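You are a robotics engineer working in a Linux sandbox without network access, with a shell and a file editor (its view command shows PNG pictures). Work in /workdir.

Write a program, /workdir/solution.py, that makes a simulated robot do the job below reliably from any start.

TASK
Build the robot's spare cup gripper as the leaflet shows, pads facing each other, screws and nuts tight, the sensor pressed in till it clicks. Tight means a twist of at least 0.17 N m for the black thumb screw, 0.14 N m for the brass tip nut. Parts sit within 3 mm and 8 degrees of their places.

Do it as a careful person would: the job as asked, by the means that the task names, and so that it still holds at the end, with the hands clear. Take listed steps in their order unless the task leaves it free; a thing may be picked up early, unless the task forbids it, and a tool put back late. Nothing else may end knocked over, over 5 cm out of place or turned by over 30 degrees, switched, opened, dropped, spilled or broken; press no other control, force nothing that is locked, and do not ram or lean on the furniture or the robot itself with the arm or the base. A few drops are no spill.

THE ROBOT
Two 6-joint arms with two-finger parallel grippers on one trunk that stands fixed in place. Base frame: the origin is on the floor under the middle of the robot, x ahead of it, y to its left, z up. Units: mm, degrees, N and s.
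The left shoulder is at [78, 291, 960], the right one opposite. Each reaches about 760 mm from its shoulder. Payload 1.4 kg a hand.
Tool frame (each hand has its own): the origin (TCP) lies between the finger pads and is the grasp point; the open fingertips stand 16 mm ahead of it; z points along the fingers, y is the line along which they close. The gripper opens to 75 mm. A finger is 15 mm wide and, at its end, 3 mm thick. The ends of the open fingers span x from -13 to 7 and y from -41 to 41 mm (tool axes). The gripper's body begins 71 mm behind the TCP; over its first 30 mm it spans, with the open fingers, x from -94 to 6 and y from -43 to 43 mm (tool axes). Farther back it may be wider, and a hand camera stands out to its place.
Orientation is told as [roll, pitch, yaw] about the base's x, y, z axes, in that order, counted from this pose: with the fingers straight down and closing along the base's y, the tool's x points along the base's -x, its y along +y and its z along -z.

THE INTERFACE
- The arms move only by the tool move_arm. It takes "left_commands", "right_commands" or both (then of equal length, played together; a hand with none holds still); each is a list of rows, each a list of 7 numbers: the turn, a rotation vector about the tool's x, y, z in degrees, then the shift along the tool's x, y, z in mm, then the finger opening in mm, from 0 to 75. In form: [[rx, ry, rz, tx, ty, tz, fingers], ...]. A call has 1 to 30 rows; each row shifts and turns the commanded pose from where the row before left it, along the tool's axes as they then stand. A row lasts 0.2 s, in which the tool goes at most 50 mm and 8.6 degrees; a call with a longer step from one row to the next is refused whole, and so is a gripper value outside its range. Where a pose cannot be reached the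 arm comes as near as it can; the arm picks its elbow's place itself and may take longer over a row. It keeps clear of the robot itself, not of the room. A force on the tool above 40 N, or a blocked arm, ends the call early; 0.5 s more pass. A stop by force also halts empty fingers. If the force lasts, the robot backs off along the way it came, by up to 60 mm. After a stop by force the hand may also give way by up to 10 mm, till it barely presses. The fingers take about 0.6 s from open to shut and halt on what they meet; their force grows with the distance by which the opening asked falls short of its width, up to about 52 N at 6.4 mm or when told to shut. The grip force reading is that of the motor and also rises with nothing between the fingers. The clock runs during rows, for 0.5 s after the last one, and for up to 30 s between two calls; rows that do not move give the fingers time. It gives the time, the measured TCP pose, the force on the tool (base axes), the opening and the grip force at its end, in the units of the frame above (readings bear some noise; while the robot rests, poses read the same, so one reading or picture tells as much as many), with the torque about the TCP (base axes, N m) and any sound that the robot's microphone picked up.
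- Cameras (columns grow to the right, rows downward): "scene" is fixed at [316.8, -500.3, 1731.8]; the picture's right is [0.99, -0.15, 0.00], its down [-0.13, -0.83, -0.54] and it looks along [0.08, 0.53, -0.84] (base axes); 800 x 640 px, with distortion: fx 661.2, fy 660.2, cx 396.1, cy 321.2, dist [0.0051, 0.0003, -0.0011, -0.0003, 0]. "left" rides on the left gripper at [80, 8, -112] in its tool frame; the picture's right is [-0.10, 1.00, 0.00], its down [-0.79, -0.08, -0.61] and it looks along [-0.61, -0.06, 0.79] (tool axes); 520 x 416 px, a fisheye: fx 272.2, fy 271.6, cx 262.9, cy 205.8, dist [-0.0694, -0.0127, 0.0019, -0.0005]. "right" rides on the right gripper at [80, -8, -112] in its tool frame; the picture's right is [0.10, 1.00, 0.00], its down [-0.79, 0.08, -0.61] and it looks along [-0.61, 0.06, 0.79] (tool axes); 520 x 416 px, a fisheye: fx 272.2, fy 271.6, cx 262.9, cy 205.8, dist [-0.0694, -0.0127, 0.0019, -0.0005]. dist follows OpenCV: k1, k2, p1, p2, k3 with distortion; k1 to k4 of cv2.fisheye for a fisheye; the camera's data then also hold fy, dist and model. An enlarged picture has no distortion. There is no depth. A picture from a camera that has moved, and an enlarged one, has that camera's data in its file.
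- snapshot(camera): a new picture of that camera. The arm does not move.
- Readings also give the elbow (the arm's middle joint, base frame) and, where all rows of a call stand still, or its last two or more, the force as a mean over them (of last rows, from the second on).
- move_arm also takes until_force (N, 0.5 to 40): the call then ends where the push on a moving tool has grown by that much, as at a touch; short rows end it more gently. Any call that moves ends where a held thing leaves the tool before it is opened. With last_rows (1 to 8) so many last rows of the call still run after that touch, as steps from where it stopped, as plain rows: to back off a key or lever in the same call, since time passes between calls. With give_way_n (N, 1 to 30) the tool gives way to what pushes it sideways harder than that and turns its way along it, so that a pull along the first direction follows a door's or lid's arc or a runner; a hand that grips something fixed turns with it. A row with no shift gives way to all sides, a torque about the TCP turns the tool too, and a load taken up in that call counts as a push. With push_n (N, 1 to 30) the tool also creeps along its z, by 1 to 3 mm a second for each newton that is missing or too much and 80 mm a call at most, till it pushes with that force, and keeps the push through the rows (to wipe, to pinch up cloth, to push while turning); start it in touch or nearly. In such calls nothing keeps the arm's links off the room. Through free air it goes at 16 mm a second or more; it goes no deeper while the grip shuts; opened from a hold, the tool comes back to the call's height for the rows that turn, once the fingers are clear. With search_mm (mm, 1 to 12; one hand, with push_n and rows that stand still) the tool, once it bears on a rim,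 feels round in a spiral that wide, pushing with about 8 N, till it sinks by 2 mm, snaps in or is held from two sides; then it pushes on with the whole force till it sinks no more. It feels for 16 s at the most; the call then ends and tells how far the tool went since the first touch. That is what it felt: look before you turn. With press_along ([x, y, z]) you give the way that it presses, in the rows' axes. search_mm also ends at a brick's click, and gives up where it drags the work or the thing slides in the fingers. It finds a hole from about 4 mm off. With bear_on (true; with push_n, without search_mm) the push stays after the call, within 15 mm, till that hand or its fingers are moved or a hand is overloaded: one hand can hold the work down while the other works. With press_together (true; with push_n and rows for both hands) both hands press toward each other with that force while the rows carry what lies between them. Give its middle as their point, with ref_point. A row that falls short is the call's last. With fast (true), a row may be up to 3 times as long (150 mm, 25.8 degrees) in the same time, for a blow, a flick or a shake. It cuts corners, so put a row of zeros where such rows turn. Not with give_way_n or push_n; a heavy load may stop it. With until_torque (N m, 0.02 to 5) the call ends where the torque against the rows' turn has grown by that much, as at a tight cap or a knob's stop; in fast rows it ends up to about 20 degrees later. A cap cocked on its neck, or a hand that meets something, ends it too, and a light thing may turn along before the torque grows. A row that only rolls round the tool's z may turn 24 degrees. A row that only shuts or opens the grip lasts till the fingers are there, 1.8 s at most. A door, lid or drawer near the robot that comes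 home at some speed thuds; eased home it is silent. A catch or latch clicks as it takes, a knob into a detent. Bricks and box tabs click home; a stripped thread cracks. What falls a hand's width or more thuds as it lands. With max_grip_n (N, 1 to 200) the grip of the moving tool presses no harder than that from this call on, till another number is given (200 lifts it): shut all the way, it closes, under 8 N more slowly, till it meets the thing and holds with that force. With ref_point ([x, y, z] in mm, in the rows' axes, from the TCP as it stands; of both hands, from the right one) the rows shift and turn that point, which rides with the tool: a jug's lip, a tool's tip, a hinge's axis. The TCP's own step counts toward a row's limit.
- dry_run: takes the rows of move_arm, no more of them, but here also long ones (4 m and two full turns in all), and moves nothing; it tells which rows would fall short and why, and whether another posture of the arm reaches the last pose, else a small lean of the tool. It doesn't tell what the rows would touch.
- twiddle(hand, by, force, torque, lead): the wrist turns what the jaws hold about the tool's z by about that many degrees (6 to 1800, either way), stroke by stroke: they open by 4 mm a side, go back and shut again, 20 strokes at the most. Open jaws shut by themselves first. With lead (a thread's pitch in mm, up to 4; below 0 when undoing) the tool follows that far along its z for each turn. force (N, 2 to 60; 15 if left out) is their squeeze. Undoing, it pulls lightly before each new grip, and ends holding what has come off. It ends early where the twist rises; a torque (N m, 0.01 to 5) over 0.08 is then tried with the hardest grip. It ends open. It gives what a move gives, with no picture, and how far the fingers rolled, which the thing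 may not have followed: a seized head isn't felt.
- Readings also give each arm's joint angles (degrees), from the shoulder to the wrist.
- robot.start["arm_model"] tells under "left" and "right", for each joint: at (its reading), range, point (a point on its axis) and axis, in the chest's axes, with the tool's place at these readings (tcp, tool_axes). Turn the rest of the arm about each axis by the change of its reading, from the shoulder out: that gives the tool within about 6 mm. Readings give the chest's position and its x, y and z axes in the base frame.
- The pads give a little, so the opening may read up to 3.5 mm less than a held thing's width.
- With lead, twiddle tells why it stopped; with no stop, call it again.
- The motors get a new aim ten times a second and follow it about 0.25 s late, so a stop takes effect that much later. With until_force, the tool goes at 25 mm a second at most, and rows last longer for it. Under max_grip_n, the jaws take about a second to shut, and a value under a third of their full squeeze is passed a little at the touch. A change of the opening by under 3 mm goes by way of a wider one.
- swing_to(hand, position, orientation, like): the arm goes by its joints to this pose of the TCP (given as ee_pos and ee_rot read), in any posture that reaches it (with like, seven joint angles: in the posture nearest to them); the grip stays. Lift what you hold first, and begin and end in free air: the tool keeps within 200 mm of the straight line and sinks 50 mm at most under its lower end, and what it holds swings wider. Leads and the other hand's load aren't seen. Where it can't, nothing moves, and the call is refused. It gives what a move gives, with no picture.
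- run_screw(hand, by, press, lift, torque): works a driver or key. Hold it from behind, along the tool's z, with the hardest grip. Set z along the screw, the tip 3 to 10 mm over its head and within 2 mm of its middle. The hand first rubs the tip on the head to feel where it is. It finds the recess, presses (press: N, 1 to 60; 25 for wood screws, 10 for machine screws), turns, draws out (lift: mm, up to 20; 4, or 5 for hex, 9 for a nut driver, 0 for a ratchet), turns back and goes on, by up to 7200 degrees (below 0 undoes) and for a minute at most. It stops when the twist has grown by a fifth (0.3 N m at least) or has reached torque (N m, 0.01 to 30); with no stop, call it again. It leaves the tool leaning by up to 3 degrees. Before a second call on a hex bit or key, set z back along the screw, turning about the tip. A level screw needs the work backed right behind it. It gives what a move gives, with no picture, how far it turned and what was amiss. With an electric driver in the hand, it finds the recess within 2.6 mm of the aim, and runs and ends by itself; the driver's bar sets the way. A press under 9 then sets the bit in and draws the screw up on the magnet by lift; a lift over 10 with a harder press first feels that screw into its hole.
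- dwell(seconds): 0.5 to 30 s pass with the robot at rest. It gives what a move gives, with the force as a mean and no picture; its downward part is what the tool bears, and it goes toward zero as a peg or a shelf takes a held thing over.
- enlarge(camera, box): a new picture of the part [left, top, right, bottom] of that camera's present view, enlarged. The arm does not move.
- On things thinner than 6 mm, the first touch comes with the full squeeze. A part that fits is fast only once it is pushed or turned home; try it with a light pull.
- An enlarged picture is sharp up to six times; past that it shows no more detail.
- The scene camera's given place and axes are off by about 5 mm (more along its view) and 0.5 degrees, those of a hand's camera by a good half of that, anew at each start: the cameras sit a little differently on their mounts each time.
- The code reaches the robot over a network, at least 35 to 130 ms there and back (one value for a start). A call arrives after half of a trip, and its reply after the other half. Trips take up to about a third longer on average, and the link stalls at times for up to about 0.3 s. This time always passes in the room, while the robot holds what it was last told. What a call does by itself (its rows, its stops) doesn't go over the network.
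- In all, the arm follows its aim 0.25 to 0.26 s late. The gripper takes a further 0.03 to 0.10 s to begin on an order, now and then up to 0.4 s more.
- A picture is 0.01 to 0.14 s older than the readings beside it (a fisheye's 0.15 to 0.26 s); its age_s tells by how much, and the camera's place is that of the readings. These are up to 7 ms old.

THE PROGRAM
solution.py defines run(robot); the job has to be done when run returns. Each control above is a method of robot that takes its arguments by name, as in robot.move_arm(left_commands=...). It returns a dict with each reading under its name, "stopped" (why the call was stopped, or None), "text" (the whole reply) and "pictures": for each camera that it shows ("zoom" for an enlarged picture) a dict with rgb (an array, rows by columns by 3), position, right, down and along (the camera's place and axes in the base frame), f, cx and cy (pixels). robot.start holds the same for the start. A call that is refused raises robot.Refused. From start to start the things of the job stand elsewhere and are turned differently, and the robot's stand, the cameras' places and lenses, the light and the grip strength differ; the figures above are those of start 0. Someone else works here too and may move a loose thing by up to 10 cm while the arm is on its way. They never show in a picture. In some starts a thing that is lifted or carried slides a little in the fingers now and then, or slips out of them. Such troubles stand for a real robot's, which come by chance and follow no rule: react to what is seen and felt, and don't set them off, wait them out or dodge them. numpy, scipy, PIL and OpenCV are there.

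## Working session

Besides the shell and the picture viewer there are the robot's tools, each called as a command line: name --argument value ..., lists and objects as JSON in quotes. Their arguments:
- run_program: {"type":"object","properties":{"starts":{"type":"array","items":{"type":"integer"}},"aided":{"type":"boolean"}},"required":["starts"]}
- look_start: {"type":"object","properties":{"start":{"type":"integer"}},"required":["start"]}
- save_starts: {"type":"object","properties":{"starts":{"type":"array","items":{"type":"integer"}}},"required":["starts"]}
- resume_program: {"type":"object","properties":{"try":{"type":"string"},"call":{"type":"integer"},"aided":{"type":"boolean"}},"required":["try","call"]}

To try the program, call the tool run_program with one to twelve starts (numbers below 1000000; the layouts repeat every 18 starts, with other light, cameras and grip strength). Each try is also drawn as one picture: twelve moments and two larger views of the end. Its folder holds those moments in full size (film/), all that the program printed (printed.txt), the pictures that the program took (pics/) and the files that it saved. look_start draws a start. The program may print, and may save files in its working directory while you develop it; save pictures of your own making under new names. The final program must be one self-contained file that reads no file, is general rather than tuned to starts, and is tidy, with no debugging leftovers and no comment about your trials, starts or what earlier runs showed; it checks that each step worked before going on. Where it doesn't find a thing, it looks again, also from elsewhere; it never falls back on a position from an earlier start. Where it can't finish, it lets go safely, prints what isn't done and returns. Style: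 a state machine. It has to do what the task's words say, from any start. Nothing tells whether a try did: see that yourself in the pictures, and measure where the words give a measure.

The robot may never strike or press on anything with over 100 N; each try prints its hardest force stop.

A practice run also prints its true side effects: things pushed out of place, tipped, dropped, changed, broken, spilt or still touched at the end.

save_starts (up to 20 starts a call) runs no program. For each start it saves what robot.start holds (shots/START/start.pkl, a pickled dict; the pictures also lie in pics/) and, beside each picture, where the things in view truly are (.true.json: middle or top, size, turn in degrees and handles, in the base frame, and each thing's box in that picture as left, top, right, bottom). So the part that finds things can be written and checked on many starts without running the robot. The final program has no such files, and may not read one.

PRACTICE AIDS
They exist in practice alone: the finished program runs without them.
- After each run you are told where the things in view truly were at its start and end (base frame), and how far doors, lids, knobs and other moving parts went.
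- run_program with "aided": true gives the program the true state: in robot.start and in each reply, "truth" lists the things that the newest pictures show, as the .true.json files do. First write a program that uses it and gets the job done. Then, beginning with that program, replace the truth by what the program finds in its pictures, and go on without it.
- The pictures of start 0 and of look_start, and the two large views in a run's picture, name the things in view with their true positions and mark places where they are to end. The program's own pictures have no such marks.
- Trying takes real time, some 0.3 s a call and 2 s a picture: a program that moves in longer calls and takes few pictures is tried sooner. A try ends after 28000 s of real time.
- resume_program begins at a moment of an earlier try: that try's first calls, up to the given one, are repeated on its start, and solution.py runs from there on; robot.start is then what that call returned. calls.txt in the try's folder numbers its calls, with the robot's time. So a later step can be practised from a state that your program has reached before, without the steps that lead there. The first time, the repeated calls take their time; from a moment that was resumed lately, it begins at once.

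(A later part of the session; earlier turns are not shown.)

```bash
cd /workdir && cat src/m6_arm.py src/m9_plan.py
```

```text
from m2_kin import *
from m4_parts import *
from m5_vision import *


# ----------------------------------------------------------------------------
# One arm. Tool poses are true ones unless they are called commands.
# ----------------------------------------------------------------------------

class Setback(Exception):
    """Something did not go as planned; the state machine tries again."""


def camera_of(picture):
    axes = np.transpose([picture["right"], picture["down"], picture["along"]])
    return pose(picture["position"], Rotation.from_matrix(axes).as_matrix())


def box_round(lens, local, smallest):
    """The part of a camera's whole picture that shows these points of the camera's frame."""
    slopes = local[:, :2] / np.maximum(local[:, 2:], 5.0)
    if lens["model"] == "fisheye":
        radius = np.maximum(norm(slopes), 1e-6)
        angle = np.minimum(np.arctan(radius), 1.05)
        slopes = slopes * (angle * np.polyval(np.r_[lens["dist"][::-1], 1], angle ** 2) / radius)[:, None]
    size = np.array(np.shape(lens["rgb"])[1::-1])
    pixels = np.clip(slopes * lens["f"] + (lens["cx"], lens["cy"]), 0, size)
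    half = np.minimum(np.maximum(np.ptp(pixels, axis=0), smallest), size) / 2
    centre = np.clip((pixels.min(0) + pixels.max(0)) / 2, half, size - half)
    return [int(round(value)) for value in np.r_[centre - half, centre + half]]


class Arm:
    WIDEST = 75.0
    FOLDED = np.array([0.0, -18, 116, 72, 90, 0])
    FRICTION = np.array([0.06, 0.26, 0.12, 0.58, 0.52, 0.57])
    LAG = np.array([0, 0, 0, 0.3, 0.3, 0.3])
    STIFFNESS = np.array([3.0, 7, 6, 0.16, 0.15, 0.11])
    ONSET = np.array([0.15, 0.3, 0.3, 0.62, 0.6, 0.62])
    BACKLASH = np.array([0.156, 0.07, 0, 0.03, 0.08, 0.058])

    def __init__(self, cell, side):
        start = cell.robot.start
        self.cell, self.side = cell, side
        self.chain = Chain(start["arm_model"][side], np.array(start["chest position"]))
        self.lens = start["pictures"][side]
        self.joints = np.zeros(6)
        self.read(start)
        self.aim, self.corrections = self.reading, 0
        self.asked = self.WIDEST
        self.mount = inv(self.reading) @ camera_of(self.lens)
        self.calibration = Calibration(self.chain, self.mount)
        self.calibrated = False
        self.trim = np.eye(4)
        self.held, self.grasp = None, None
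        self.failures = []
        self.parked = self.FOLDED + (-45, 0, 0, 0, 0, 0)

    def read(self, reply):
        side = self.side
        axes = Rotation.from_euler("xyz", reply[side + "_ee_rot"], degrees=True).as_matrix() @ FINGERS_DOWN
        self.reading = pose(reply[side + "_ee_pos"], axes)
        self.motors = np.array(reply[side + "_joint angles"], float)[Chain.MOVING]
        finer = self.chain.inverse(self.reading)[0][0]
        if np.abs(finer - self.motors).max() < 1:
            self.motors = finer
        self.joints = np.clip(self.joints, self.motors - self.BACKLASH, self.motors + self.BACKLASH)
        self.force = np.array(reply[side + "_force"], float)
        self.torque = np.array(reply[side + "_wrist_torque"], float)
        self.opening = float(reply[side + "_opening"])

    def tool_at(self, joints):
        return self.trim @ self.calibration.camera(joints) @ inv(self.mount)

    def tool(self):
        return self.tool_at(self.joints)

    def command_for(self, tool):
        command = tool
        for _ in range(3):
            joints = self.chain.inverse(command)[0][0]
            command = tool @ inv(self.tool_at(joints)) @ self.chain.forward(joints)[0]
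        return command

    def joints_for(self, tool):
        """The joint angles that come nearest to this tool pose."""
        joints = self.chain.inverse(self.command_for(tool))[0][0]
        return np.clip(joints, self.chain.limits[:, 0] + 1, self.chain.limits[:, 1] - 1)

    def wariness(self, tools):
        """How often a step has lately failed near each of these tool poses."""
        return sum(((norm(tools[:, :3, 3] - failed[:3, 3]) < 50) & (np.einsum("nij,ij->n", tools[:, :3, :3], failed[:3, :3]) > 2.85)
                    for failed in self.failures), np.zeros(len(tools)))

    def solids(self, tool, opening=None):
        solids = [(jaws_shape(round(self.opening if opening is None else opening)), tool), (wrist_shape(), tool)]
        return solids + ([(self.held.kind.shape, tool @ self.grasp)] if self.held else [])

    def links(self, joints):
        """A rough shape of the arm from its foot to its wrist."""
        shape, points = Shape("arm"), self.chain.forward(joints)[1]
        points[0, 2] -= 40
        for ends in zip(points[:4], points[1:]):
            shape.hull(np.vstack([end + 36 * grid(*[(-1, 1)] * 3) for end in ends]))
        return shape

    def jaws(self):
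        """The jaws as they hide things; pads that press on a part don't hide its sides."""
        return jaws_shape(round(self.opening + (2.6 if self.held else 0)))

    def blockers(self):
        tool = self.tool()
        return [(self.jaws(), tool, 0.8), (wrist_shape(), tool, -3), (self.links(self.joints), np.eye(4), 0)]

    # Moving

    def play(self, commands, rest=2, **options):
        """Send one row for each command. Returns why the arm stopped early, or None."""
        rows = []
        for command in commands:
            for piece in self.line_to(command, 49.0, sharpest=25.5 if "fast" in options else 8.5):
                change, self.aim = step_of(inv(self.aim) @ piece), piece
                rows.append([*map(float, change[3:]), *map(float, change[:3]), self.asked])
        rows += [[0.0] * 6 + [self.asked]] * rest
        for first in range(0, len(rows), 30):
            reply = self.cell.call("move_arm", **{self.side + "_commands": rows[first:first + 30]}, **options)
            if reply["stopped"] or "out of reach" in reply["text"]:
                self.aim, self.corrections = self.reading, 0
                return reply["stopped"] or "out of reach"
        return None

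    def line_to(self, command, pace=20.0, start=None, sharpest=7.0):
        start = self.aim if start is None else start
        distance, angle = gap(start, command)
        count = int(np.ceil(max(distance / pace, angle / sharpest, 1e-3)))
        return [blend(start, command, (k + 1) / count) for k in range(count)]

    def shift(self, by, pace=20.0, **options):
        return self.play(self.line_to(shifted(self.aim, by), pace), **options)

    def lead(self, change):
        """How far past their goal the joints have to be sent for friction to let them move by this much."""
        lead = self.FRICTION * np.sign(change)
        for _ in range(12):
            lead = self.FRICTION * np.tanh((change + lead) / self.ONSET)
        return lead

    def steer(self, tool, pace=15.0, free=True, **options):
        """Go straight to a tool pose, allowing for backlash and friction. free: nothing is touched on the way."""
        way = self.chain.inverse(self.line_to(self.command_for(tool), pace, self.chain.forward(self.joints)[0]))[0]
        way += self.BACKLASH * np.tanh((way - self.joints) / 0.04)
        stopped = self.play([self.chain.forward(motors)[0] for motors in way + self.lead(way - self.motors)], **options)
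        if free and not stopped:
            self.correct_aim(way[-1])
        return stopped

    def correct_aim(self, expected):
        """The motors' aim is not told; where they come to rest in free air shows it."""
        share = max(0.2, 1 / (1.6 + self.corrections))
        self.aim = self.chain.forward(self.chain.inverse(self.aim)[0][0] + share * (self.motors - expected))[0]
        self.corrections += 1

    def miss(self, tool, points):
        """How far the worst of these points of the tool lies from where it should; height counts less."""
        return norm((apply(tool, points) - apply(self.tool(), points)) * (1, 1, 0.4)).max()

    def settle(self, tool, within=0.7, tries=4, points=((0, 0, 10),), pace=15.0):
        for _ in range(tries):
            if self.miss(tool, points) < within and gap(self.tool(), tool)[1] < max(within, 0.9):
                break
            self.steer(tool, pace)

    def circle(self, tool, centre, by, drift, opening, **options):
        """Set the jaws, then turn from a tool pose about the vertical through a drifting point; the wrist is sent ahead."""
        shares = np.linspace(0, 1, int(abs(by) / 16) + 3)
        shares = 0.7 * shares + 0.3 * (0.5 - 0.5 * np.cos(np.pi * shares))
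        tools = [shifted(turned, share * drift) for share, turned in zip(shares, orbit(tool, centre, by * shares))]
        way = self.chain.inverse([self.command_for(tool) for tool in tools])[0]
        rates = np.gradient(way, axis=0)[1:]
        sent = way[1:] + self.lead(rates)
        sent[:-1] += rates[:-1] * self.LAG
        self.asked = float(opening)
        return self.play([self.aim] + [self.chain.forward(joints)[0] for joints in sent], 1, fast=True, **options)

    def press(self, joints, force):
        """Send the soft joints as far past these angles as it takes to push down with this force."""
        tool, points, axes = self.chain.forward(joints)
        moments = (axes * np.cross(apply(tool, (0, 0, 10)) - points, -UP * force)).sum(1) / 1000
        return self.play(self.line_to(self.chain.forward(joints + moments / self.STIFFNESS)[0], 3.0))

    def relax(self):
        """Stop pushing on whatever the hand is caught in."""
        self.play([self.reading])

    def rise(self, height, pace=6.0):
        self.steer(shifted(self.tool(), UP * height), pace, free=False)

    def set_jaws(self, opening, **options):
        self.asked = float(np.clip(opening, 0, self.WIDEST))
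        self.play([], rest=2, **options)

    def route(self, goal, height, opening):
        """Joint angles on a way up to this height, across and down to the goal, and the room that it lacks."""
        ladders = []
        for joints in (self.joints, goal):
            tool = self.tool_at(joints)
            rises = np.arange(height - tool[2, 3], 0, -35.0)[::-1]
            ladders.append([joints] + [self.joints_for(shifted(tool, UP * rise)) for rise in rises])
        up, down = ladders
        count = int(np.ceil(np.abs((down[-1] - up[-1]) / (3, 4, 4, 8, 8, 12)).max() + 1e-3))
        way = up[:-1] + list(np.linspace(up[-1], down[-1], count + 1)) + down[-2::-1]
        tools = [self.tool_at(joints) for joints in way]
        rooms = np.array([self.cell.room(self.solids(tool, opening), 25, self.held) for tool in tools])
        spots = np.array([tool[:3, 3] for tool in tools])
        wanted = np.minimum(22, np.minimum(*(min(rooms[k], 8) - 2 + 0.5 * norm((spots - spots[k])[:, :2]) for k in (0, -1))))
        return way, max(0.0, (wanted - rooms).max())

    def swing(self, goal, opening=None):
        """Go to these joint angles, over whatever stands in the way."""
        self.cell.make_way(self)
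        self.asked = self.asked if opening is None else float(min(opening, self.WIDEST))
        widest = self.opening if self.held else max(self.opening, self.asked)
        lowest = min(self.tool()[2, 3], self.tool_at(goal)[2, 3])
        if norm((self.tool() - self.tool_at(goal))[:2, 3]) > 60:
            hanging = self.tool()[2, 3] - min(apply(frame, shape.corners())[:, 2].min() for shape, frame in self.solids(self.tool()))
            tallest = max([kind.height for kind in KINDS if self.cell.loose(kind) or self.cell.lacking(kind)], default=0)
            lowest = max(lowest, TABLE + tallest + 12 + hanging)
        best = None
        for height in np.r_[lowest, np.arange(lowest + 25, TABLE + 330, 30)]:
            way, lack = self.route(goal, height, widest)
            if best is None or lack < best[1] - 1:
                best = way, lack
            if lack < 1:
                break
        commands = [self.aim]
        for joints in best[0][1:]:
            commands += self.line_to(self.chain.forward(joints)[0], 8.0, commands[-1])
        if stopped := self.play(thinned(commands, 32 if self.held else 44), rest=3):
            raise Setback("the %s arm was stopped on its way: %s" % (self.side, stopped))
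        self.corrections = 0
        self.correct_aim(goal - self.lead(goal - best[0][-2]))

    def travel(self, tool, opening=None, within=2.0):
        if gap(self.tool(), tool)[0] > 80:
            self.trim = np.eye(4)
        self.swing(self.joints_for(tool), opening)
        if within:
            self.settle(tool, within, 2)

    # Looking

    def view(self, points, margin=8.0):
        """An enlarged picture of these points and so much round them."""
        camera = self.tool() @ self.mount
        local = apply(inv(camera), points)
        local = np.vstack([local + corner for corner in grid((-margin, margin), (-margin, margin), (0,))])
        reply = self.cell.call("enlarge", camera=self.side, box=box_round(self.lens, local, 87))
        return View(reply["pictures"]["zoom"], camera, [(self.jaws(), inv(self.mount), 0.8)])

    def viewpoints(self, target, distances, slants):
        """Tool poses within reach, and their joint angles, from which the camera sees a point past the fingers."""
        heading = np.degrees(np.arctan2(*(target - self.chain.base)[1::-1]))
        lean, swing, roll, distance, slant = grid(np.arange(-30, 76, 15), span(40, 20), span(100, 25), distances, slants).T
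        tools = (flat(yaw=heading) @ turns(np.outer(lean, (0, -1, 0))) @ turns(np.outer(swing, (1, 0, 0)))
                 @ turns(np.outer(roll, UP)) @ pose(axes=FINGERS_DOWN))
        seen = self.mount[:3, 3] + distance[:, None] * turns(np.outer(slant, (0, -1, 0)))[:, :3, 2]
        tools[:, :3, 3] = target - np.einsum("nij,nj->ni", tools[:, :3, :3], seen)
        joints, spare = self.chain.inverse(tools)
        usable = (spare > 7) & (joints[:, 2] > 42)
        return tools[usable], joints[usable]


def thinned(commands, pace):
    """Rows as long as allowed along a finely stepped way, with a gentle start and end."""
    kept, last = [], commands[0]
    left = np.r_[np.cumsum([gap(a, b)[0] for a, b in zip(commands, commands[1:])][::-1])[::-1], 0]
    for k in range(1, len(commands) - 1):
        distance, angle = gap(last, commands[k + 1])
        if angle > 8.4 or distance > min(pace, 16 + 0.5 * min(left[k], left[0] - left[k])):
            last = commands[k]
            kept.append(last)
    return kept + commands[-1:]
from m8_finder import *


# ----------------------------------------------------------------------------
# Planning: which arm holds a part how, and where it sets it down on the way if one hold will not do
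# ----------------------------------------------------------------------------

class Hold:
    """A way to hold a kind of part: the tool's pose in the part's frame."""

    def __init__(self, kind, tool, width, cost, rough):
        self.kind, self.tool, self.width, self.cost, self.rough = kind, tool, width, cost, rough

    def fits(self):
        return all(clearance(shape, self.tool, self.kind.shape, np.eye(4), 3) > 0.5
                   for shape in (jaws_shape(self.width + (8 if self.rough else 3)), wrist_shape()))


@functools.lru_cache(None)
def holds_of(kind):
    """Each grip at every pitch; slanting fingers take the part nearer to their leading corner."""
    holds, pitches = [], [-55, -45, -35, -25, *range(-170, 181, 10)]
    for grip in kind.grips + kind.rough_grips:
        (point, heading, width, depths), rough = grip, grip in kind.rough_grips
        for side, pitch, depth in itertools.product((0,) if kind.round else (0, 180), pitches, depths):
            tool = (flat(*point, heading + side) @ spin(y=pitch) @ pose(axes=FINGERS_DOWN)
                    @ flat(2.5 * np.sin(np.radians(2 * pitch)), 0, depth - 16))
            cost = 0.25 * (depths[0] - depth) + 0.03 * norm(np.subtract(point, kind.grips[0][0]))
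            holds.append(Hold(kind, tool, width, cost + 2.5 * rough, rough))
    return holds


class Move:
    """One arm takes a part from one pose to another, which is a seat or a place on the table."""

    def __init__(self, part, arm, hold, start, end, seat, cost):
        self.part, self.arm, self.hold, self.start, self.end, self.seat, self.cost = part, arm, hold, start, end, seat, cost


class Planner:
    """A graph of places and of holds by an arm; an edge is a tool pose, checked for room only when it is wanted."""

    RELAY = 2.5
    SIDE_ROOM = 6

    def __init__(self, cell, parts, seats):
        self.cell, self.kind, self.holds = cell, parts[0].kind, holds_of(parts[0].kind)
        self.parts, self.seats = parts, seats
        self.edges = []
        self.places = [self.levelled(part.frame) for part in self.parts]
        self.places += [shifted(seat.home(cell.housing), UP * seat.rest) for seat in seats]
        self.ends = len(self.places)
        self.connect(range(len(self.parts)), 0.5, 60)
        self.connect(range(len(self.parts), self.ends), 1.0, seats[0].top + 25)

    def levelled(self, frame):
        """A round part's pose, turned about its axis so that the jaws close level if it lies."""
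        lying = self.kind.round and abs(frame[2, 2]) < 0.9
        return frame @ flat(yaw=np.degrees(np.arctan2(frame[2, 1], frame[2, 0]))) if lying else frame

    def connect(self, numbers, care, rise, extra=0.0):
        """Add the edges of some places."""
        hold_tools, hold_costs, rough = (np.array([getattr(hold, key) for hold in self.holds]) for key in ("tool", "cost", "rough"))
        local = self.kind.alike[:, None] @ hold_tools[None]
        for number in numbers:
            place = self.places[number]
            heights = place[2] @ local
            usable = (heights[..., 2] < -0.25) & (np.abs(heights[..., 1]) < 0.35)
            if number >= len(self.parts):
                usable &= ~rough | (number >= self.ends and tilt_of(place) < 5)
            alike, hold = np.nonzero(usable)
            lowest = [(heights[alike, hold] @ raised(shape.corners(), 1).T).min(1) for shape in (jaws_shape(20), wrist_shape())]
            floor = min(TABLE, apply(place, self.kind.shape.corners())[:, 2].min())
            clear = (lowest[0] > floor + 0.5) & (lowest[1] > floor + 6)
            alike, hold = alike[clear], hold[clear]
            tools = place @ local[alike, hold]
            for index, arm in enumerate(self.cell.arms):
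                cost = care * self.cell.strain(arm, tools, rise) + hold_costs[hold] / 2 + extra + 0.01
                self.edges.append(np.c_[np.full(len(hold), number), 2 * hold + index, alike, cost, 0 * hold][cost < 50])

    def add_relays(self, nearest=-150):
        """Add free spots on the table, with every way for the part to lie there. A screw may be let topple over."""
        cell, kind = self.cell, self.kind
        rests = list(kind.rests)
        if kind is SCREW and any(tilt_of(part.frame) > 170 for part in self.parts):
            rests.append((kind.grounded(spin(y=100)), 16))
        radius = min(norm(apply(kind.rests[0][0], kind.shape.corners())[:, :2]).max(), 60)
        pillar = Shape("pillar")
        pillar.block(circle(radius, count=12), 0, 40)
        spots = apply(cell.housing, grid(span(420, 30), np.arange(nearest, 160 - radius, 30), (-HOUSING_HEIGHT,)))
        spots = np.vstack([spots] + [np.r_[part.centre()[:2], TABLE] for part in self.parts if nearest < 0])
        rooms = np.array([min(clearance(pillar, pose(spot), *thing, 30) for thing in cell.standing(*self.near(spot)))
                          for spot in spots])
        left, right = (norm((spots - arm.chain.base)[:, :2]) for arm in cell.arms)
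        wishes = [np.maximum(left, right)] + [np.abs(far - wish) + share * norm(spots - cell.housing[:3, 3])
                                              for far in (left, right) for wish, share in ((270, 0.2), (400, 0.2), (520, 0.2), (430, -0.1))]
        spots = list(spots[np.unique([np.argmin(wish - 5 * rooms + 1e4 * (rooms < 10)) for wish in wishes])])
        if kind is COVER and "board" in cell.fixtures:
            spots += list(apply(cell.fixtures["board"][1], grid((-70, 0, 70), (0,), (16,))))
        for spot, (rest, tipping) in itertools.product(spots, rests):
            if tipping > 15:
                first, lying = len(self.places), abs(rest[2, 2]) < 0.9
                self.places += [flat(*spot, yaw) @ rest for yaw in kind.yaws(rest, 20)]
                self.connect(range(first, len(self.places)), 0.5, 60, self.RELAY / 2 + lying * (1 + kind.round) + 10 / tipping)

    def near(self, spot):
        return [part for part in self.parts if norm((part.centre() - spot)[:2]) < 1]

    def crowding(self, number, node, frame):
        """What it costs that the hand has little room at a place, or a poor view of it."""
        hold, arm = self.holds[node // 2], self.cell.arms[node % 2]
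        if not hold.fits:
            return np.inf
        tool, room = frame @ hold.tool, 8.0
        left_out = self.near(apply(frame, self.kind.shape.ball()[0]))
        seated = len(self.parts) <= number < self.ends
        if number >= self.ends and self.cell.room([(self.kind.shape, shifted(frame, UP * 9))], 8, *left_out) < 7:
            return np.inf
        wide = hold.width + (self.SIDE_ROOM if seated else 2 * self.SIDE_ROOM)
        for rise, opening in ((0, wide), (0, hold.width), (12, wide), (30, wide), (55, wide)):
            raised_tool = shifted(tool, UP * rise)
            room = min(self.cell.room([(jaws_shape(opening), raised_tool)], room, *left_out, floor=False),
                       self.cell.room([(wrist_shape(), raised_tool)], room + 5, *left_out) - 5)
            if room < 0.8:
                return np.inf
        return 3 / room - 3 / 8 + self.blindness(arm, tool, frame, left_out, seated)

    def blindness(self, arm, tool, frame, left_out, seated):
        rise = UP * self.seats[0].entries[-1] * seated
        tool, corners = shifted(tool, rise), self.kind.shape.corners()
        points, eye = apply(frame, corners[::len(corners) // 24 + 1]) + rise, apply(tool, arm.mount[:3, 3])
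        cost = 3 * np.any([hidden(points, eye, *thing, -2) for thing in self.cell.standing(*left_out)], 0).mean() ** 2
        if seated:
            solids = arm.solids(tool, 20)[:2] + [(arm.links(arm.chain.inverse(tool)[0][0]), np.eye(4))]
            cost += 0.5 * np.any([hidden(points, self.cell.eye[:3, 3], *solid) for solid in solids], 0).mean()
            cost += (max(np.degrees(np.arcsin(unit(eye - tool[:3, 3])[2])) - 62, 0) / 18) ** 2
        return cost

    def easiest_pick(self):
        """What it costs at the least to pick up the first part."""
        edges, least = np.vstack(self.edges[:2]), np.inf
        for _, node, alike, cost, _ in edges[np.argsort(edges[:, 3])]:
            if cost < least:
                least = min(least, cost + self.crowding(0, int(node), self.places[0] @ self.kind.alike[int(alike)]))
        return least

    def best(self, direct=True):
        """The first move on the cheapest way from a part to a seat, or None."""
        edges = np.vstack(self.edges)
        self.edges = [edges]
        count, (place, node, alike) = len(self.places), edges[:, :3].astype(int).T
        source = place < len(self.parts)
        for _ in range(1500):
            reach, carried = np.full(count, np.inf), np.full(2 * len(self.holds), np.inf)
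            reach[len(self.parts):self.ends] = 0
            for _ in range(0 if count == self.ends else 3):
                np.minimum.at(carried, node, np.where(source, np.inf, reach[place] + edges[:, 3]))
                np.minimum.at(reach, place, carried[node] + edges[:, 3])
            fetched, ending = carried + np.inf, ~source if direct else place >= self.ends
            np.minimum.at(fetched, node, np.where(ending, reach[place] + edges[:, 3], np.inf))
            totals = np.where(source, fetched[node] + edges[:, 3], np.inf)
            if totals.min(initial=np.inf) == np.inf:
                break
            way = [totals.argmin()]
            while True:
                way.append(np.argmin(np.where(ending & (node == node[way[-1]]), reach[place] + edges[:, 3], np.inf)))
                at, ending = place[way[-1]], ~source
                if at < self.ends:
                    break
                way.append(np.argmin(np.where(place == at, carried[node] + edges[:, 3], np.inf)))
            frames = [self.places[place[k]] @ self.kind.alike[alike[k]] for k in way]
            if edges[way, 4].all():
                seat = self.seats[at - len(self.parts)] if len(way) == 2 else None
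                hold, index = divmod(node[way[0]], 2)
                return Move(self.parts[place[way[0]]], self.cell.arms[index], self.holds[hold], *frames[:2], seat, totals.min())
            for k, frame in zip(way, frames):
                if not edges[k, 4]:
                    edges[k, 3:] += self.crowding(place[k], node[k], frame), 1
        return None


def plan(cell, seats):
    planner = Planner(cell, cell.loose(seats[0].kind), seats)
    move = planner.best()
    if move is None or move.cost > Planner.RELAY + 1.5:
        planner.add_relays()
        move = planner.best() or move
    return move


def foresee(cell, steps):
    """Note on each part how hard it will be to pick up when its turn comes, with the assembly grown so far."""
    real = cell.parts
    for seats in steps:
        ghosts = [Part(seat.kind, seat.home(cell.housing), 1.0) for seat in seats]
        parts, cell.parts = cell.loose(seats[0].kind), cell.parts + ghosts[1:]
        for part in parts:
            part.outlook = Planner(cell, [part], seats).easiest_pick()
        cell.parts = [part for part in cell.parts if part not in parts] + ghosts[:1]
    cell.parts = real


def plan_ahead(cell, later_steps):
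    """A move that fetches a part from where the growing assembly would put it out of reach, or None."""
    for seats in later_steps:
        for part in cell.loose(seats[0].kind):
            if part.outlook > 5 and (planner := Planner(cell, [part], seats)).easiest_pick() < part.outlook - 3:
                planner.add_relays(nearest=30)
                if move := planner.best(direct=False):
                    return move
    return None


def plan_strokes(cell, seat):
    """The arm, the tool's pose and the clockwise stroke from it that turn a screw or nut soonest."""
    frame, angles, best = seat.frame(cell.housing), np.arange(0, -720, -10.0), (np.inf, None)
    for hold in holds_of(seat.kind):
        if hold.tool[2, 2] > -0.3 or not hold.fits:
            continue
        tools = orbit(frame @ hold.tool, frame[:3, 3], angles)
        roomy = [cell.room([(jaws_shape(hold.width + 9), tool), (wrist_shape(), tool)], 4, seat.part) >= 3.5 for tool in tools[:36]]
        for arm in cell.arms:
            joints, spare = arm.chain.inverse(tools)
            smooth = np.abs(np.diff(joints, axis=0, prepend=joints[:1])).max(1) < 30
            for elbow in (60, 45, 30):
                usable = np.tile(roomy, 2) & smooth & (spare > 9) & (joints[:, 2] > elbow) & (cell.strain(arm, tools, 30) < np.inf)
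                for first, last in np.flatnonzero(np.diff(np.r_[0, usable, 0])).reshape(-1, 2):
                    stroke = angles[first] - angles[last - 1]
                    cost = (110 / (stroke + 1e-3) + (60 - elbow) / 50 + 1 + hold.tool[2, 2] + hold.cost / 3
                            + 0.2 * (arm is not cell.working) + 0.3 * arm.wariness(tools[first:last]).mean())
                    if stroke > 20 and cost < best[0]:
                        best = cost, (arm, hold, tools[first], stroke)
    return best[1]
```

```bash
cd /workdir && cat src/m8_finder.py; cat dev/summ.py; cat dev/lg.sh dev/rs.sh; cat dev/build.py
```

```text
from m7_cell import *


# ----------------------------------------------------------------------------
# Finding loose things: patches of odd colour on the bench, matched first by silhouette, then by edges
# ----------------------------------------------------------------------------

DEBUG=0
def paint(mask, shape, pixels):
    """Fill in the silhouette of a shape, given the pixels of its corners."""
    pixels, first = np.clip(pixels * 8, -1e5, 1e5).round().astype(np.int32), 0
    for points, _ in shape.blocks:
        cv2.fillConvexPoly(mask, cv2.convexHull(pixels[first:first + len(points)]), 1, shift=3)
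        first += len(points)
    return mask


def widened(mask, reach):
    size = 2 * int(np.ceil(reach)) + 1
    return cv2.dilate(mask.astype(np.uint8), cv2.getStructuringElement(cv2.MORPH_ELLIPSE, (size, size))) > 0


class Scan:
    """Where a view shows something on the bench that no known thing accounts for."""

    def __init__(self, cell, view, spot):
        self.cell, self.view = cell, view
        self.scale = min(1.0, view.mm_per_pixel(spot) / 0.7)
        self.mm = view.mm_per_pixel(spot) / self.scale
        small = cv2.resize(view.tone, None, fx=self.scale, fy=self.scale, interpolation=cv2.INTER_AREA)
        red, green, blue = np.log(cv2.GaussianBlur(small, (0, 0), 0.6) + 4).transpose(2, 0, 1)
        colours = np.dstack([red - green, green - blue, green])
        self.size = green.shape
        ground = view.at_height(self.enlarged(np.indices(self.size)[::-1].transpose(1, 2, 0)), TABLE)
        ground = apply(inv(cell.housing), ground)[..., :2]
        self.open = ((ground > BENCH.min(0)) & (ground < BENCH.max(0))).all(-1)
        board = np.zeros(self.size, bool)
        for shape, frame, _ in cell.blockers() + [(s, view.camera @ place, g) for s, place, g in view.screens]:
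            if shape is BOARD.shape:
                board = self.silhouette(shape, frame)
            else:
                self.cover(shape, frame)
        bare = colours[self.open & ~board] if (self.open & ~board).any() else colours[0]
        colours -= np.median(bare[bare[:, 2] < np.percentile(bare[:, 2], 25) + 0.4], axis=0)
        wood = np.median(colours[board], axis=0)[:2] if board.any() else np.ones(2)
        woody = np.clip(colours[..., :2] @ wood / (wood @ wood), 0, 1.3) * widened(board, 5 / self.mm)
        self.odd = np.clip((norm(colours[..., :2] - woody[..., None] * wood) - 0.11) / 0.05, -1, 1)
        self.hue, self.tone = np.degrees(np.arctan2(colours[..., 1], colours[..., 0])), colours[..., 2]
        if "board" not in cell.fixtures:
            self.odd = np.maximum(self.odd, np.clip((self.tone - 0.45) / 0.1, -1, 1))

    def enlarged(self, pixels):
        return (pixels + 0.5) / self.scale - 0.5

    def project(self, points):
        return (self.view.project(points) + 0.5) * self.scale - 0.5

    def silhouette(self, shape, frame):
        return paint(np.zeros(self.size, np.uint8), shape, self.project(apply(frame, shape.corners()))) > 0

    def cover(self, shape, frame):
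        self.open &= ~widened(self.silhouette(shape, frame), (4 if shape.ball()[1] > 100 else 2) / self.mm)

    def patches(self):
        """Masks of the unexplained patches, the largest first."""
        odd = cv2.morphologyEx((self.open & (self.odd > 0.5)).astype(np.uint8), cv2.MORPH_OPEN, np.ones((2, 2)))
        count, labels = cv2.connectedComponents(widened(odd, 2 / self.mm).astype(np.uint8))
        areas = np.bincount(labels[odd > 0], minlength=count) * self.mm ** 2
        return [(labels == k) & (odd > 0) for k in np.argsort(-areas) if areas[k] > 45]

    def extent(self, patch):
        """Points round whatever makes a patch."""
        pixels = self.enlarged(cv2.convexHull(cv2.findNonZero(patch.astype(np.uint8))).reshape(-1, 2))
        return self.view.at_height(pixels, TABLE + 10)

    def evidence(self, kind, where=...):
        """From 1 where a pixel has the colour of this kind to -1 where it shows bare table."""
        hue, stray, darkest, lightest = kind.colour
        odd, tone = self.odd[where], self.tone[where]
        likely = (np.abs(wrap(self.hue[where] - hue)) < stray) & (tone > darkest) & (tone < lightest)
        dark = np.clip(-tone / 0.4 - 0.7, 0, 1.5 if kind.colour is BLACK else 1)
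        plain = odd * (1 - dark) * (0.4 if kind.colour is STEEL else 1)
        return (np.where(odd > 0, odd * likely, plain) * self.open[where]).astype(np.float32)

    def suggests(self, kind, patch):
        """Whether enough of a patch has the colour of a kind."""
        area = (self.evidence(kind, patch) > 0).sum()
        return area > 0.2 * patch.sum() and area * self.mm ** 2 > 0.05 * kind.shape.ball()[1] ** 2

    def guesses(self, kind, patch):
        """For each way that a kind can lie: how much of a patch it accounts for, and its likeliest poses."""
        evidence = self.evidence(kind)
        rows, columns = np.nonzero(patch & (evidence > 0))
        centre, radius = kind.shape.ball()
        middle = np.array([columns.mean(), rows.mean()])
        coarse = max(1.0, radius / self.mm / 32)
        half = int(1.25 * radius / self.mm / coarse)
        reach = int(min(0.7 * radius / self.mm + 0.2 * max(np.ptp(rows), np.ptp(columns)), 80 / self.mm) / coarse)
        window = cv2.warpAffine(cv2.GaussianBlur(evidence, (0, 0), 0.4 * coarse),
                                np.c_[np.eye(2) / coarse, half + reach - middle / coarse], (2 * (half + reach) + 1,) * 2)
        for rest, _ in kind.rests:
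            height, matches = apply(rest, centre)[2], []
            footing = self.footing(middle, height, kind)
            for yaw in kind.yaws(rest, 15 / max(1, radius // 28, kind.turns // 2)):
                pixels = (self.project(apply(flat(*footing, yaw) @ rest, kind.shape.corners())) - middle) / coarse + half
                template = paint(np.zeros((2 * half + 1,) * 2, np.float32), kind.shape, pixels)
                _, match, _, shift = cv2.minMaxLoc(cv2.matchTemplate(window, template, cv2.TM_CCORR))
                if match > 0.2 * template.sum():
                    matches.append((match * coarse ** 2, yaw, middle + np.subtract(shift, reach) * coarse))
            matches.sort(key=lambda entry: -entry[0])
            if matches:
                yield matches[0][0], kind, [flat(*self.footing(pixel, height, kind), yaw) @ rest
                                            for match, yaw, pixel in matches[:12] if match > 0.85 * matches[0][0]]

    def footing(self, pixel, height, kind):
        """Where a thing stands whose middle shows at this pixel, so high over its foot."""
        for level in self.cell.levels(kind):
            x, y, _ = self.view.at_height(self.enlarged(pixel), level + height)
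            if self.cell.level_at((x, y), kind) >= level:
                return x, y, level

    def identify(self, patch, kinds):
        """The part that makes a patch, or None."""
        guesses = [guess for kind in kinds if self.suggests(kind, patch) for guess in self.guesses(kind, patch)]
        best, merit = None, 0.0
        for match, kind, frames in guesses:
            if all(match > (0.85 if other is kind else 0.55) * rival for rival, other, _ in guesses):
                found = self.cell.fit_resting(kind, frames, self.view, 5.0)
                found.score -= 0.07 * (tilt_of(found.frame) > 20)
                worth = found.evidence() * match
                if DEBUG: print(kind.name,round(match),round(tilt_of(found.frame)),round(yaw_of(found.frame)),round(found.score,2),found.count,round(worth))
                if found.score > 0.4 and worth > merit:
                    best, merit = Part(kind, found.frame, found.score), worth
        return best

    def parts(self, kinds, extent):
        """Add to the cell the parts that show within these points, and return them."""
        wanted = np.zeros(self.size, np.uint8)
        cv2.fillConvexPoly(wanted, cv2.convexHull(self.project(extent).round().astype(np.int32)), 1)
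        found = []
        while patches := [patch for patch in self.patches() if wanted[patch].mean() > 0.3]:
            part = self.identify(patches[0], kinds)
            if part:
                found.append(part)
                self.cell.add(part)
                self.cover(part.kind.shape, part.frame)
            if not part or self.open[patches[0]].mean() > 0.9:
                self.open &= ~patches[0]
        return found


def survey(cell, look, area, kinds):
    """Look at an area, then closely at each odd patch in it, and add what is recognised to the cell."""
    wide = Scan(cell, look(area), area.mean(0))
    for patch in wide.patches():
        if (patch & wide.open).sum() * wide.mm ** 2 < 45 or not any(wide.suggests(kind, patch) for kind in kinds):
            continue
        extent = wide.extent(patch)
        close = Scan(cell, look(extent, 35), extent.mean(0))
        for part in close.parts(kinds, extent):
            wide.cover(part.kind.shape, part.frame)
"""summ.py 032 [starts]: one compact story per run."""
import sys,glob,re
for d in sorted(glob.glob('/workdir/runs/%s_*'%sys.argv[1])):
    if sys.argv[2:] and d.split('start')[1] not in sys.argv[2:]: continue
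    out=[]; dips=0; winds=0; last=''; cen=0
    for l in open(d+'/log.txt'):
        w=l.split()
        if 'Error' in l: out.append('ERROR '+l.strip()[:90])
        if len(w)<3 or not w[0].isdigit(): continue
        last=w[0]+'@'+w[1]
        if w[2] in('PLAN','SETBACK','SEATED','STROKES','PRINT'):
            if dips: out.append('+%d'%dips)
            if winds: out.append('w%d'%winds)
            if cen>3: out.append('c%d'%cen)
            dips=winds=cen=0
        if w[2]=='PLAN':
            mm=re.match(r'.*PLAN (.*) (left|right) cost (\S+) lean \[(.*), (.*)\] (\w+)',l)
            out.append('| %s %s%s %s%s'%(w[0],{'seat':'','relay':'*','rough':'**'}.get(mm[6],mm[6]+' '),mm[1].split()[-1],mm[2][0],mm[4]+('' if abs(int(mm[4])-int(mm[5]))<3 else '/'+mm[5])))
        if w[2]=='DIP': dips=int(w[3])
        if w[2]=='WIND': winds+=1
        if w[2]=='centre': cen+=1
        if w[2]=='STATE' and w[3]=='retake': out.append('RETAKE@'+w[0])
        if w[2]=='SETBACK': out.append('!!%s %s!!'%(w[0],re.sub(r'stopped in row.*?\):','',' '.join(w[3:]).replace('the ',''))[:60]))
        if w[2]=='NOTE': out.append('(%s)'%(' '.join(w[3:]).replace('rack astray ','')[:70]))
        if w[2]=='PRINT' and w[3]!='Setback:': out.append(' '.join(w[3:])[:40].upper())
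        if w[2]=='SEATED':
            mm=re.match(r'.*SEATED .*? ([\d.]+) \[(.*)\]',l); v=[float(x) for x in mm[2].split()]
            if w[4] in('screw','nut'): v[2]-=6.8
            if float(mm[1])<0.42 or max(map(abs,v[:3]))>1.8: out.append('?%s%s'%(mm[1],[round(x,1) for x in v[:3]]))
        if 'heard' in l and 'snap' not in l: out.append('<%s %s>'%(w[0],l.split('heard')[1].split()[1]))
        if re.search('force on the|blocked|out of reach',l) and w[2]!='SETBACK' and w[2]!='PRINT': out.append('<%s %s>'%(w[0],re.search('force on the|blocked|out of reach',l)[0].split()[0]))
    print('==',d.split('start')[1],'L%d'%(int(d.split('start')[1])%18),last,' '.join(out))
#!/bin/bash
# lg.sh 012s0 from to [grep pattern]
d=$(ls -d /workdir/runs/${1/s/_start})
awk -v a=$2 -v b=$3 '$1>=a && $1<=b' $d/log.txt | grep -E "${4:-.}" | sed -E 's/ T \[[^]]*\]//; s/ +/ /g; s/\[ /[/g; s/ \]/]/g; s/ [0-9.]+s$//; s/'"'"'//g; s/^ ?([0-9]+) [0-9.]+ /\1 /' | cut -c1-${W:-170}
#!/bin/bash
# rs.sh RUNFOLDER CALL 'stop expression' ['python lines for prepare(job,m)']
d=/workdir/snap/$(date +%H%M%S); mkdir -p $d; cp /workdir/src/m*.py /workdir/dev/harness.py $d/
cat > /workdir/solution.py <<F
import sys; sys.path.insert(0,'$d')
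from harness import *
S['src']='$d'
def prepare(job,m):
    ${4:-pass}
def run(robot): drive(robot,resume=('$1',${2:-0}),stop=lambda job,nm,kind: ${3:-False},prepare=prepare)
F
"""Concatenate src/m*.py into one tidy solution.py."""
import glob,re,sys,ast
out=[]
for f in sorted(glob.glob('/workdir/src/m*.py')):
    L=[l for l in open(f).read().split('\n') if not re.match(r'from m\w+ import \*|\s*def log\(|\s*log\(|DEBUG|\s*if DEBUG',l)]
    out.append('\n'.join(L).strip('\n'))
text='\n\n\n'.join(out)+'\n'
text=re.sub(r'(# -{20,}\n)\n+(?=(def|class|@))',r'\1\n',text)
ast.parse(text)
dest=sys.argv[1] if sys.argv[1:] else '/workdir/solution.py'
open(dest,'w').write(text); print(dest,len(text.split('\n')),'lines; longest',max(map(len,text.split('\n'))))
```

```bash
cd /workdir && python dev/summ.py 038 145 149 160 147 2>&1
```

```text
== 145 L1 552@908.9 | 35 pinion l0 | 89 rack l10 +1 | 133 rack l20 | 168 dowel l1 | 200 dowel l10 | 230 cover l0 !!244 left arm was stopped on its way:  held thing left tool; comm!! !!272 right hand's camera could not be calibrated!! !!319 no cover is in sight!! !!348 no cover is in sight!! !!376 no cover is in sight!! !!405 no cover is in sight!! !!435 no cover is in sight!! !!464 no cover is in sight!! !!493 no cover is in sight!! !!522 no cover is in sight!! NOT DONE: COVER NOT IN PLACE, THUMB SCRE
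== 147 L3 1626@2380.3 | 43 pinion r30 | 93 rack l35 | 149 **rack l55 | 179 rack r30 +1 | 223 dowel r0 | 254 dowel l45 | 303 *cover l40 | 325 cover r30 +3 | 402 screw r20 w15 | 503 screw l40 w50 | 672 sensor l30 | 712 finger r25 c8 ?0.75[4.9, -0.1, -0.0] | 773 *finger l40 | 792 finger l40 | 830 pad r30 +1 c8 ?0.63[4.7, 0.2, -0.8] | 897 pad r46 +1 | 947 plate r25 +3 | 1028 *plate r20 | 1049 plate l35 +2 | 1103 nut r30 ?0.48[3.5, -0.2, -0.8] w24 | 1228 nut r50 +9 !!1389 tip nut does not go in!! | 1399 *nut r-1 | 1424 nut l40 +4 ?0.47[7.4, 0.9, -1.6] <1574 force> w23 !!1575 jaws lost tip nut!! w3 (-1.8) (-0.1) (0.3) THE GRIPPER IS BUILT.
== 149 L5 1220@1912.3 | 104 pinion l10 +1 | 158 rack l20 | 195 rack l35 | 233 dowel l0 | 268 dowel r30 | 298 cover l20 | 345 screw l0 ?0.66[-0.8, 0.5, -2.3] w21 | 459 screw r25 !!463 thumb screw is not where it was seen!! | 499 screw r-36/35 w22 | 620 sensor r35 | 660 *finger r0 | 684 finger l20 | 717 *finger r30 | 739 finger l25 c7 | 795 pad r41 +3 !!878 no pad is in sight!! !!915 no pad is in sight!! !!948 no pad is in sight!! !!982 no pad is in sight!! !!1016 no pad is in sight!! !!1048 no pad is in sight!! !!1082 no pad is in sight!! !!1115 no pad is in sight!! !!1150 no pad is in sight!! !!1184 no pad is in sight!! NOT DONE: PAD NOT IN PLACE, TIP PLATE NO
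== 160 L16 583@728.2 | 89 pinion l35 | 123 rack l55 | 153 **rack r60 | 170 **rack r59 !!173 jaw rack is not where it was seen!! | 182 *rack r-10 | 204 rack l45 | 240 dowel r30 | 276 dowel l50 | 309 *cover l45 | 329 cover r35 | 382 screw r35 <392 thud> !!392 right arm was stopped on its way:  held thing left tool; com!! | 403 screw r40 w17 !!499 no arm can bring thumb screw to its seat!! !!508 no arm can bring thumb screw to its seat!! !!516 no arm can bring thumb screw to its seat!! !!525 no arm can bring thumb screw to its seat!! !!532 no arm can bring thumb screw to its seat!! !!542 no arm can bring thumb screw to its seat!! !!549 no arm can bring thumb screw to its seat!! !!558 no arm can bring thumb screw to its seat!! !!566 no arm can bring thumb screw to its seat!! !!574 no arm can bring thumb screw to its seat!! NOT DONE: THUMB SCREW NOT IN PLACE, SENS
```

```bash
cd /workdir && ls runs/038_start145 | head -30; ls runs/038_start145/film; W=260 dev/lg.sh 038s145 228 275 | head -80
```

```text
calls.txt
ck_0_0.0.pkl
ck_102_127.5.pkl
ck_126_150.7.pkl
ck_129_152.3.pkl
ck_131_156.8.pkl
ck_133_156.8.pkl
ck_144_172.5.pkl
ck_161_192.1.pkl
ck_164_194.0.pkl
ck_166_197.8.pkl
ck_168_197.8.pkl
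ck_177_214.8.pkl
ck_193_231.1.pkl
ck_196_233.0.pkl
ck_198_236.6.pkl
ck_200_236.6.pkl
ck_209_256.3.pkl
ck_223_267.7.pkl
ck_226_269.6.pkl
ck_228_273.1.pkl
ck_230_273.1.pkl
ck_243_298.0.pkl
ck_244_302.2.pkl
ck_245_303.6.pkl
ck_249_307.0.pkl
ck_272_346.9.pkl
ck_276_353.8.pkl
ck_319_432.5.pkl
ck_323_435.4.pkl
00_0s.png
01_48s.png
02_77s.png
03_116s.png
04_148s.png
05_221s.png
06_281s.png
07_398s.png
08_495s.png
09_682s.png
10_799s.png
11_909s.png
228 l 7 release<let_go [466.3 114.7 854.] F [-0.9 -0.3 -2.7] op 11.6 0.1 
228 STATE inspect dowel real 447 cpu 60
230 fit housing sight_work<sight_seat [(l, 229)] score 0.92 n 410 d [-0.06 -0.62 0.33 -0.03 0.01 0.02]
230 fit dowel search_along<sight_seated [(l, 229), (s, 230)] score 0.83 n 33 d [-0.14 -0.01 0.05 -0.03 -0.06 -0.]
230 SEATED dowel 0.83 [-0.01 0.14 -0.15 -0.06 0.03 -0.] 33
230 STATE choose real 450 cpu 60
230 stock [(cover, array([331., 405.]), 0, np.float64(0.92)), (finger, array([551., -218.]), 0, np.float64(0.83)), (pad, array([412., -233.]), 0, np.float64(0.76)), (pad, array([496., -137.]), 0, np.float64(0.77)), (tip plate, array([545., -46.]), 0, np.float6
230 PLAN cover left cost 1.1 lean [0, 0] seat
230 STATE pick cover real 450 cpu 60
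231 l 30 swing<travel [349.8 392.8 940.5] F [2.2 0.4 0.3] op 67.9 0.0 
232 l 9 swing<travel [341.3 404. 790.9] F [0.1 0.1 0.8] op 67.9 0.1 
233 l 3 settle<travel [340.9 406.8 787.6] F [-0.6 -0.7 0.9] op 67.9 0.1 
234 fit cover fit_resting<identify [(l, 234)] score 0.27 n 178 d [-1.96 5.08 0.05 -0. 0.01 1.45]
234 fit cover fit_resting<identify [(l, 234)] score 0.30 n 160 d [-1.97 5.2 0.1 0.03 -0. 1.44]
234 fit cover fit_resting<identify [(l, 234)] score 0.29 n 90 d [-3.59 -3.63 -0.03 -0.09 0.01 1.37]
234 fit cover fit_resting<identify [(l, 234)] score 0.34 n 73 d [-3.81 -5.72 -0.06 -0.03 0.01 1.41]
234 fit thumb screw fit_resting<identify [(l, 234)] score 0.15 n 36 d [2.35 6.57 0. 0.01 0. -0.33]
234 fit thumb screw fit_resting<identify [(l, 234)] score 0.09 n 52 d [-4. 4.71 -0. 0. 0.02 -0.04]
234 fit thumb screw fit_resting<identify [(l, 234)] score 0.23 n 32 d [1.96 6.28 0. -0.01 0. -0.32]
234 fit sensor fit_resting<identify [(l, 234)] score 0.14 n 53 d [1.32 4.8 -0. 0.01 0. -1.06]
234 fit sensor fit_resting<identify [(l, 234)] score 0.14 n 37 d [1.82 5.46 -0.01 -0. 0.01 -0.12]
234 fit sensor fit_resting<identify [(l, 234)] score 0.20 n 44 d [2.08 4.01 -0.01 -0.01 0. -1.73]
234 fit sensor fit_resting<identify [(l, 234)] score 0.17 n 45 d [1.44 -4.32 -0.01 -0.01 0. 0.29]
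234 fit tip plate fit_resting<identify [(l, 234)] score 0.24 n 40 d [1.1 -5.53 -0.01 -0.02 -0. -2.48]
234 fit tip plate fit_resting<identify [(l, 234)] score 0.16 n 38 d [1.05 3.72 -0.01 0.03 -0. 1.23]
234 fit tip plate fit_resting<identify [(l, 234)] score 0.12 n 38 d [1.77 0.25 -0.02 0. 0.01 0.42]
234 fit tip plate fit_resting<identify [(l, 234)] score 0.18 n 38 d [1.44 5.46 0.03 -0.01 0. -2.34]
234 fit thumb screw fit_resting<identify [(l, 234)] score 0.12 n 37 d [1.18 6.68 0.03 -0.01 -0.01 0.36]
234 fit thumb screw fit_resting<identify [(l, 234)] score 0.08 n 50 d [0.65 2.69 0.01 -0. 0.01 0.03]
234 fit thumb screw fit_resting<identify [(l, 234)] score 0.18 n 32 d [-1.95 7.33 0.03 -0.01 0. 1.87]
234 fit sensor fit_resting<identify [(l, 234)] score 0.10 n 48 d [-2.2 6.78 0.02 0.01 0.01 0.18]
234 fit sensor fit_resting<identify [(l, 234)] score 0.10 n 35 d [-1.69 4.04 -0.01 0.01 0. -0.61]
234 fit sensor fit_resting<identify [(l, 234)] score 0.15 n 37 d [1. 4.38 -0.02 0. -0.01 -2.82]
234 fit sensor fit_resting<identify [(l, 234)] score 0.11 n 43 d [-2.16 5.35 0.01 0.01 0.01 -3.87]
234 fit tip plate fit_resting<identify [(l, 234)] score 0.20 n 42 d [-0.37 -2.75 -0.01 0.01 -0. -2.21]
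234 fit tip plate fit_resting<identify [(l, 234)] score 0.18 n 40 d [0.31 2.31 -0.01 -0. -0.01 -1.69]
234 fit tip plate fit_resting<identify [(l, 234)] score 0.21 n 45 d [0.94 4.46 -0. 0.01 0.01 -1.8]
234 fit tip plate fit_resting<identify [(l, 234)] score 0.19 n 41 d [0.25 2.72 0.01 -0. 0.01 -1.32]
234 fit cover refit<recognise [(l, 234)] score 0.89 n 252 d [-0.74 0.78 0.49 0.37 -0.06 0.07]
235 l 3 settle<pick [341.2 406.7 778.8] F [0.4 -1.5 0.5] op 67.9 0.0 
236 l 3 settle<pick [341.1 406.9 767.4] F [0.1 -0.5 -0.1] op 67.9 0.0 
237 fit cover refit<pick [(l, 237)] score 0.81 n 319 d [0.18 0.04 -0.01 -0. -0.12 0.04]
238 l 3 settle<pick [341.5 406.7 762.8] F [-1. -0.3 1.7] op 67.9 0.0 
239 l 3 settle<pick [339.9 406.6 764.2] F [1.5 0.5 -1.6] op 67.9 0.0 
240 l 3 settle<pick [341.9 405.8 762.7] F [-1.7 -0.4 0.3] op 67.9 0.0 
241 l 3 settle<pick [340.7 406.9 763.6] F [1.9 0.2 -2.] op 67.9 0.1 
242 l 2 set_jaws<close [340.6 407.1 763.7] F [1.6 0.9 -0.5] op 55.7 50.2 {max_grip_n: 200} 
243 l 10 rise<pick [338.9 406.4 793.3] F [0.6 -0.2 -3.] op 55.7 49.7 
243 STATE offer cover real 472 cpu 64
244 l 19 swing<travel [476.5 197.8 924.7] F [-1.5 -0.2 -1.2] op 0.0 36.1 stopped in row 18 (left hand): the held thing left the tool; the commanded pose is now the measured one
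244 PRINT Setback: the left arm was stopped on its way: stopped in row 18 (left hand): the held thing left the tool; the commanded pose is now the measured one
244 SETBACK the left arm was stopped on its way: stopped in row 18 (left hand): the held thing left the tool; the commanded pose is now the measured one
244 STATE recover cover real 477 cpu 64
245 l 2 set_jaws<give_up_part [474.3 198.2 924.3] F [2.3 -0.2 0.1] op 62.1 0.0 
245 STATE take_stock real 477 cpu 64
246 l 14 swing<park [211.3 409.2 995.] F [1.8 0.5 0.4] op 62.1 0.1 
249 STATE look_closer cover real 484 cpu 65
250 l 23 swing<travel [497.8 157.3 1015.6] F [-3.9 1.9 -2.] op 75.1 0.0 
252 l 12 swing<travel [381.4 198.5 941.1] F [3.4 -1.6 -0.4] op 75.1 0.1 
254 l 13 swing<park [210.5 408. 991.7] F [1. 0.9 1.] op 75.1 0.1 
255 r 19 swing<calibrate [416.2 36.4 972.4] F [-2.6 -1.1 -0.1] op 49.9 0.1 
256 fit housing sight_work<calibrate [(r, 256)] score 0.49 n 319 d [6.63 15.42 38.36 1.67 -6.1 0.92]
257 r 8 swing<calibrate [325.2 54.1 931.4] F [1.5 1.6 -0.1] op 49.9 0.1 
258 fit housing sight_work<calibrate [(r, 258)] score 0.51 n 344 d [5.25 22.19 34.63 2.75 -1.45 -1.36]
260 r 9 swing<calibrate [384. 176.2 944.7] F [-1.4 -2.9 -0.4] op 49.9 0.0 
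261 fit housing sight_work<calibrate [(r, 261)] score 0.48 n 334 d [-6.82 0.96 6.27 0.67 -3.64 0.82]
262 r 30 swing<calibrate [348.2 126.8 918.5] F [0. 1.2 -1.5] op 49.9 0.0 
263 r 1 swing<calibrate [348.3 126.9 918.7] F [-0.2 -0.2 -1.4] op 49.9 0.1 
264 fit housing sight_work<calibrate [(r, 264)] score 0.51 n 369 d [1.03 -0.56 5.29 0.35 -1.89 -0.09]
266 r 14 swing<calibrate [362.2 157.8 949.7] F [-0.5 -1.5 -0.7] op 49.9 0.1 
267 fit housing sight_work<calibrate [(r, 267)] score 0.48 n 349 d [0.43 4.44 3.81 -0.13 -0.62 -0.37]
268 r 13 swing<calibrate [480.4 13.3 986.7] F [-3.1 -1.4 -0.1] op 49.9 0.0 
269 fit housing sight_work<calibrate [(r, 269)] score 0.44 n 315 d [6.32 2.55 -2.36 1.24 -1.23 0.58]
271 r 12 swing<calibrate [349.3 1.7 918.7] F [2.4 0.4 -1.1] op 49.9 0.1 
272 fit housing sight_work<calibrate [(r, 272)] score 0.50 n 508 d [-2.81 -1.13 4.28 -0.13 -1.82 -0.41]
272 fit jaws calibrate<look_down_on [(r, 259), (r, 265), (r, 270)] score 0.82 n 489 d [1.87 0.22 -1.76 -0.04 -0.16 -0.13]
272 PRINT Setback: the right hands camera could not be calibrated
272 SETBACK the right hands camera could not be calibrated
272 STATE recover cover real 519 cpu 67
272 STATE take_stock real 519 cpu 67
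```

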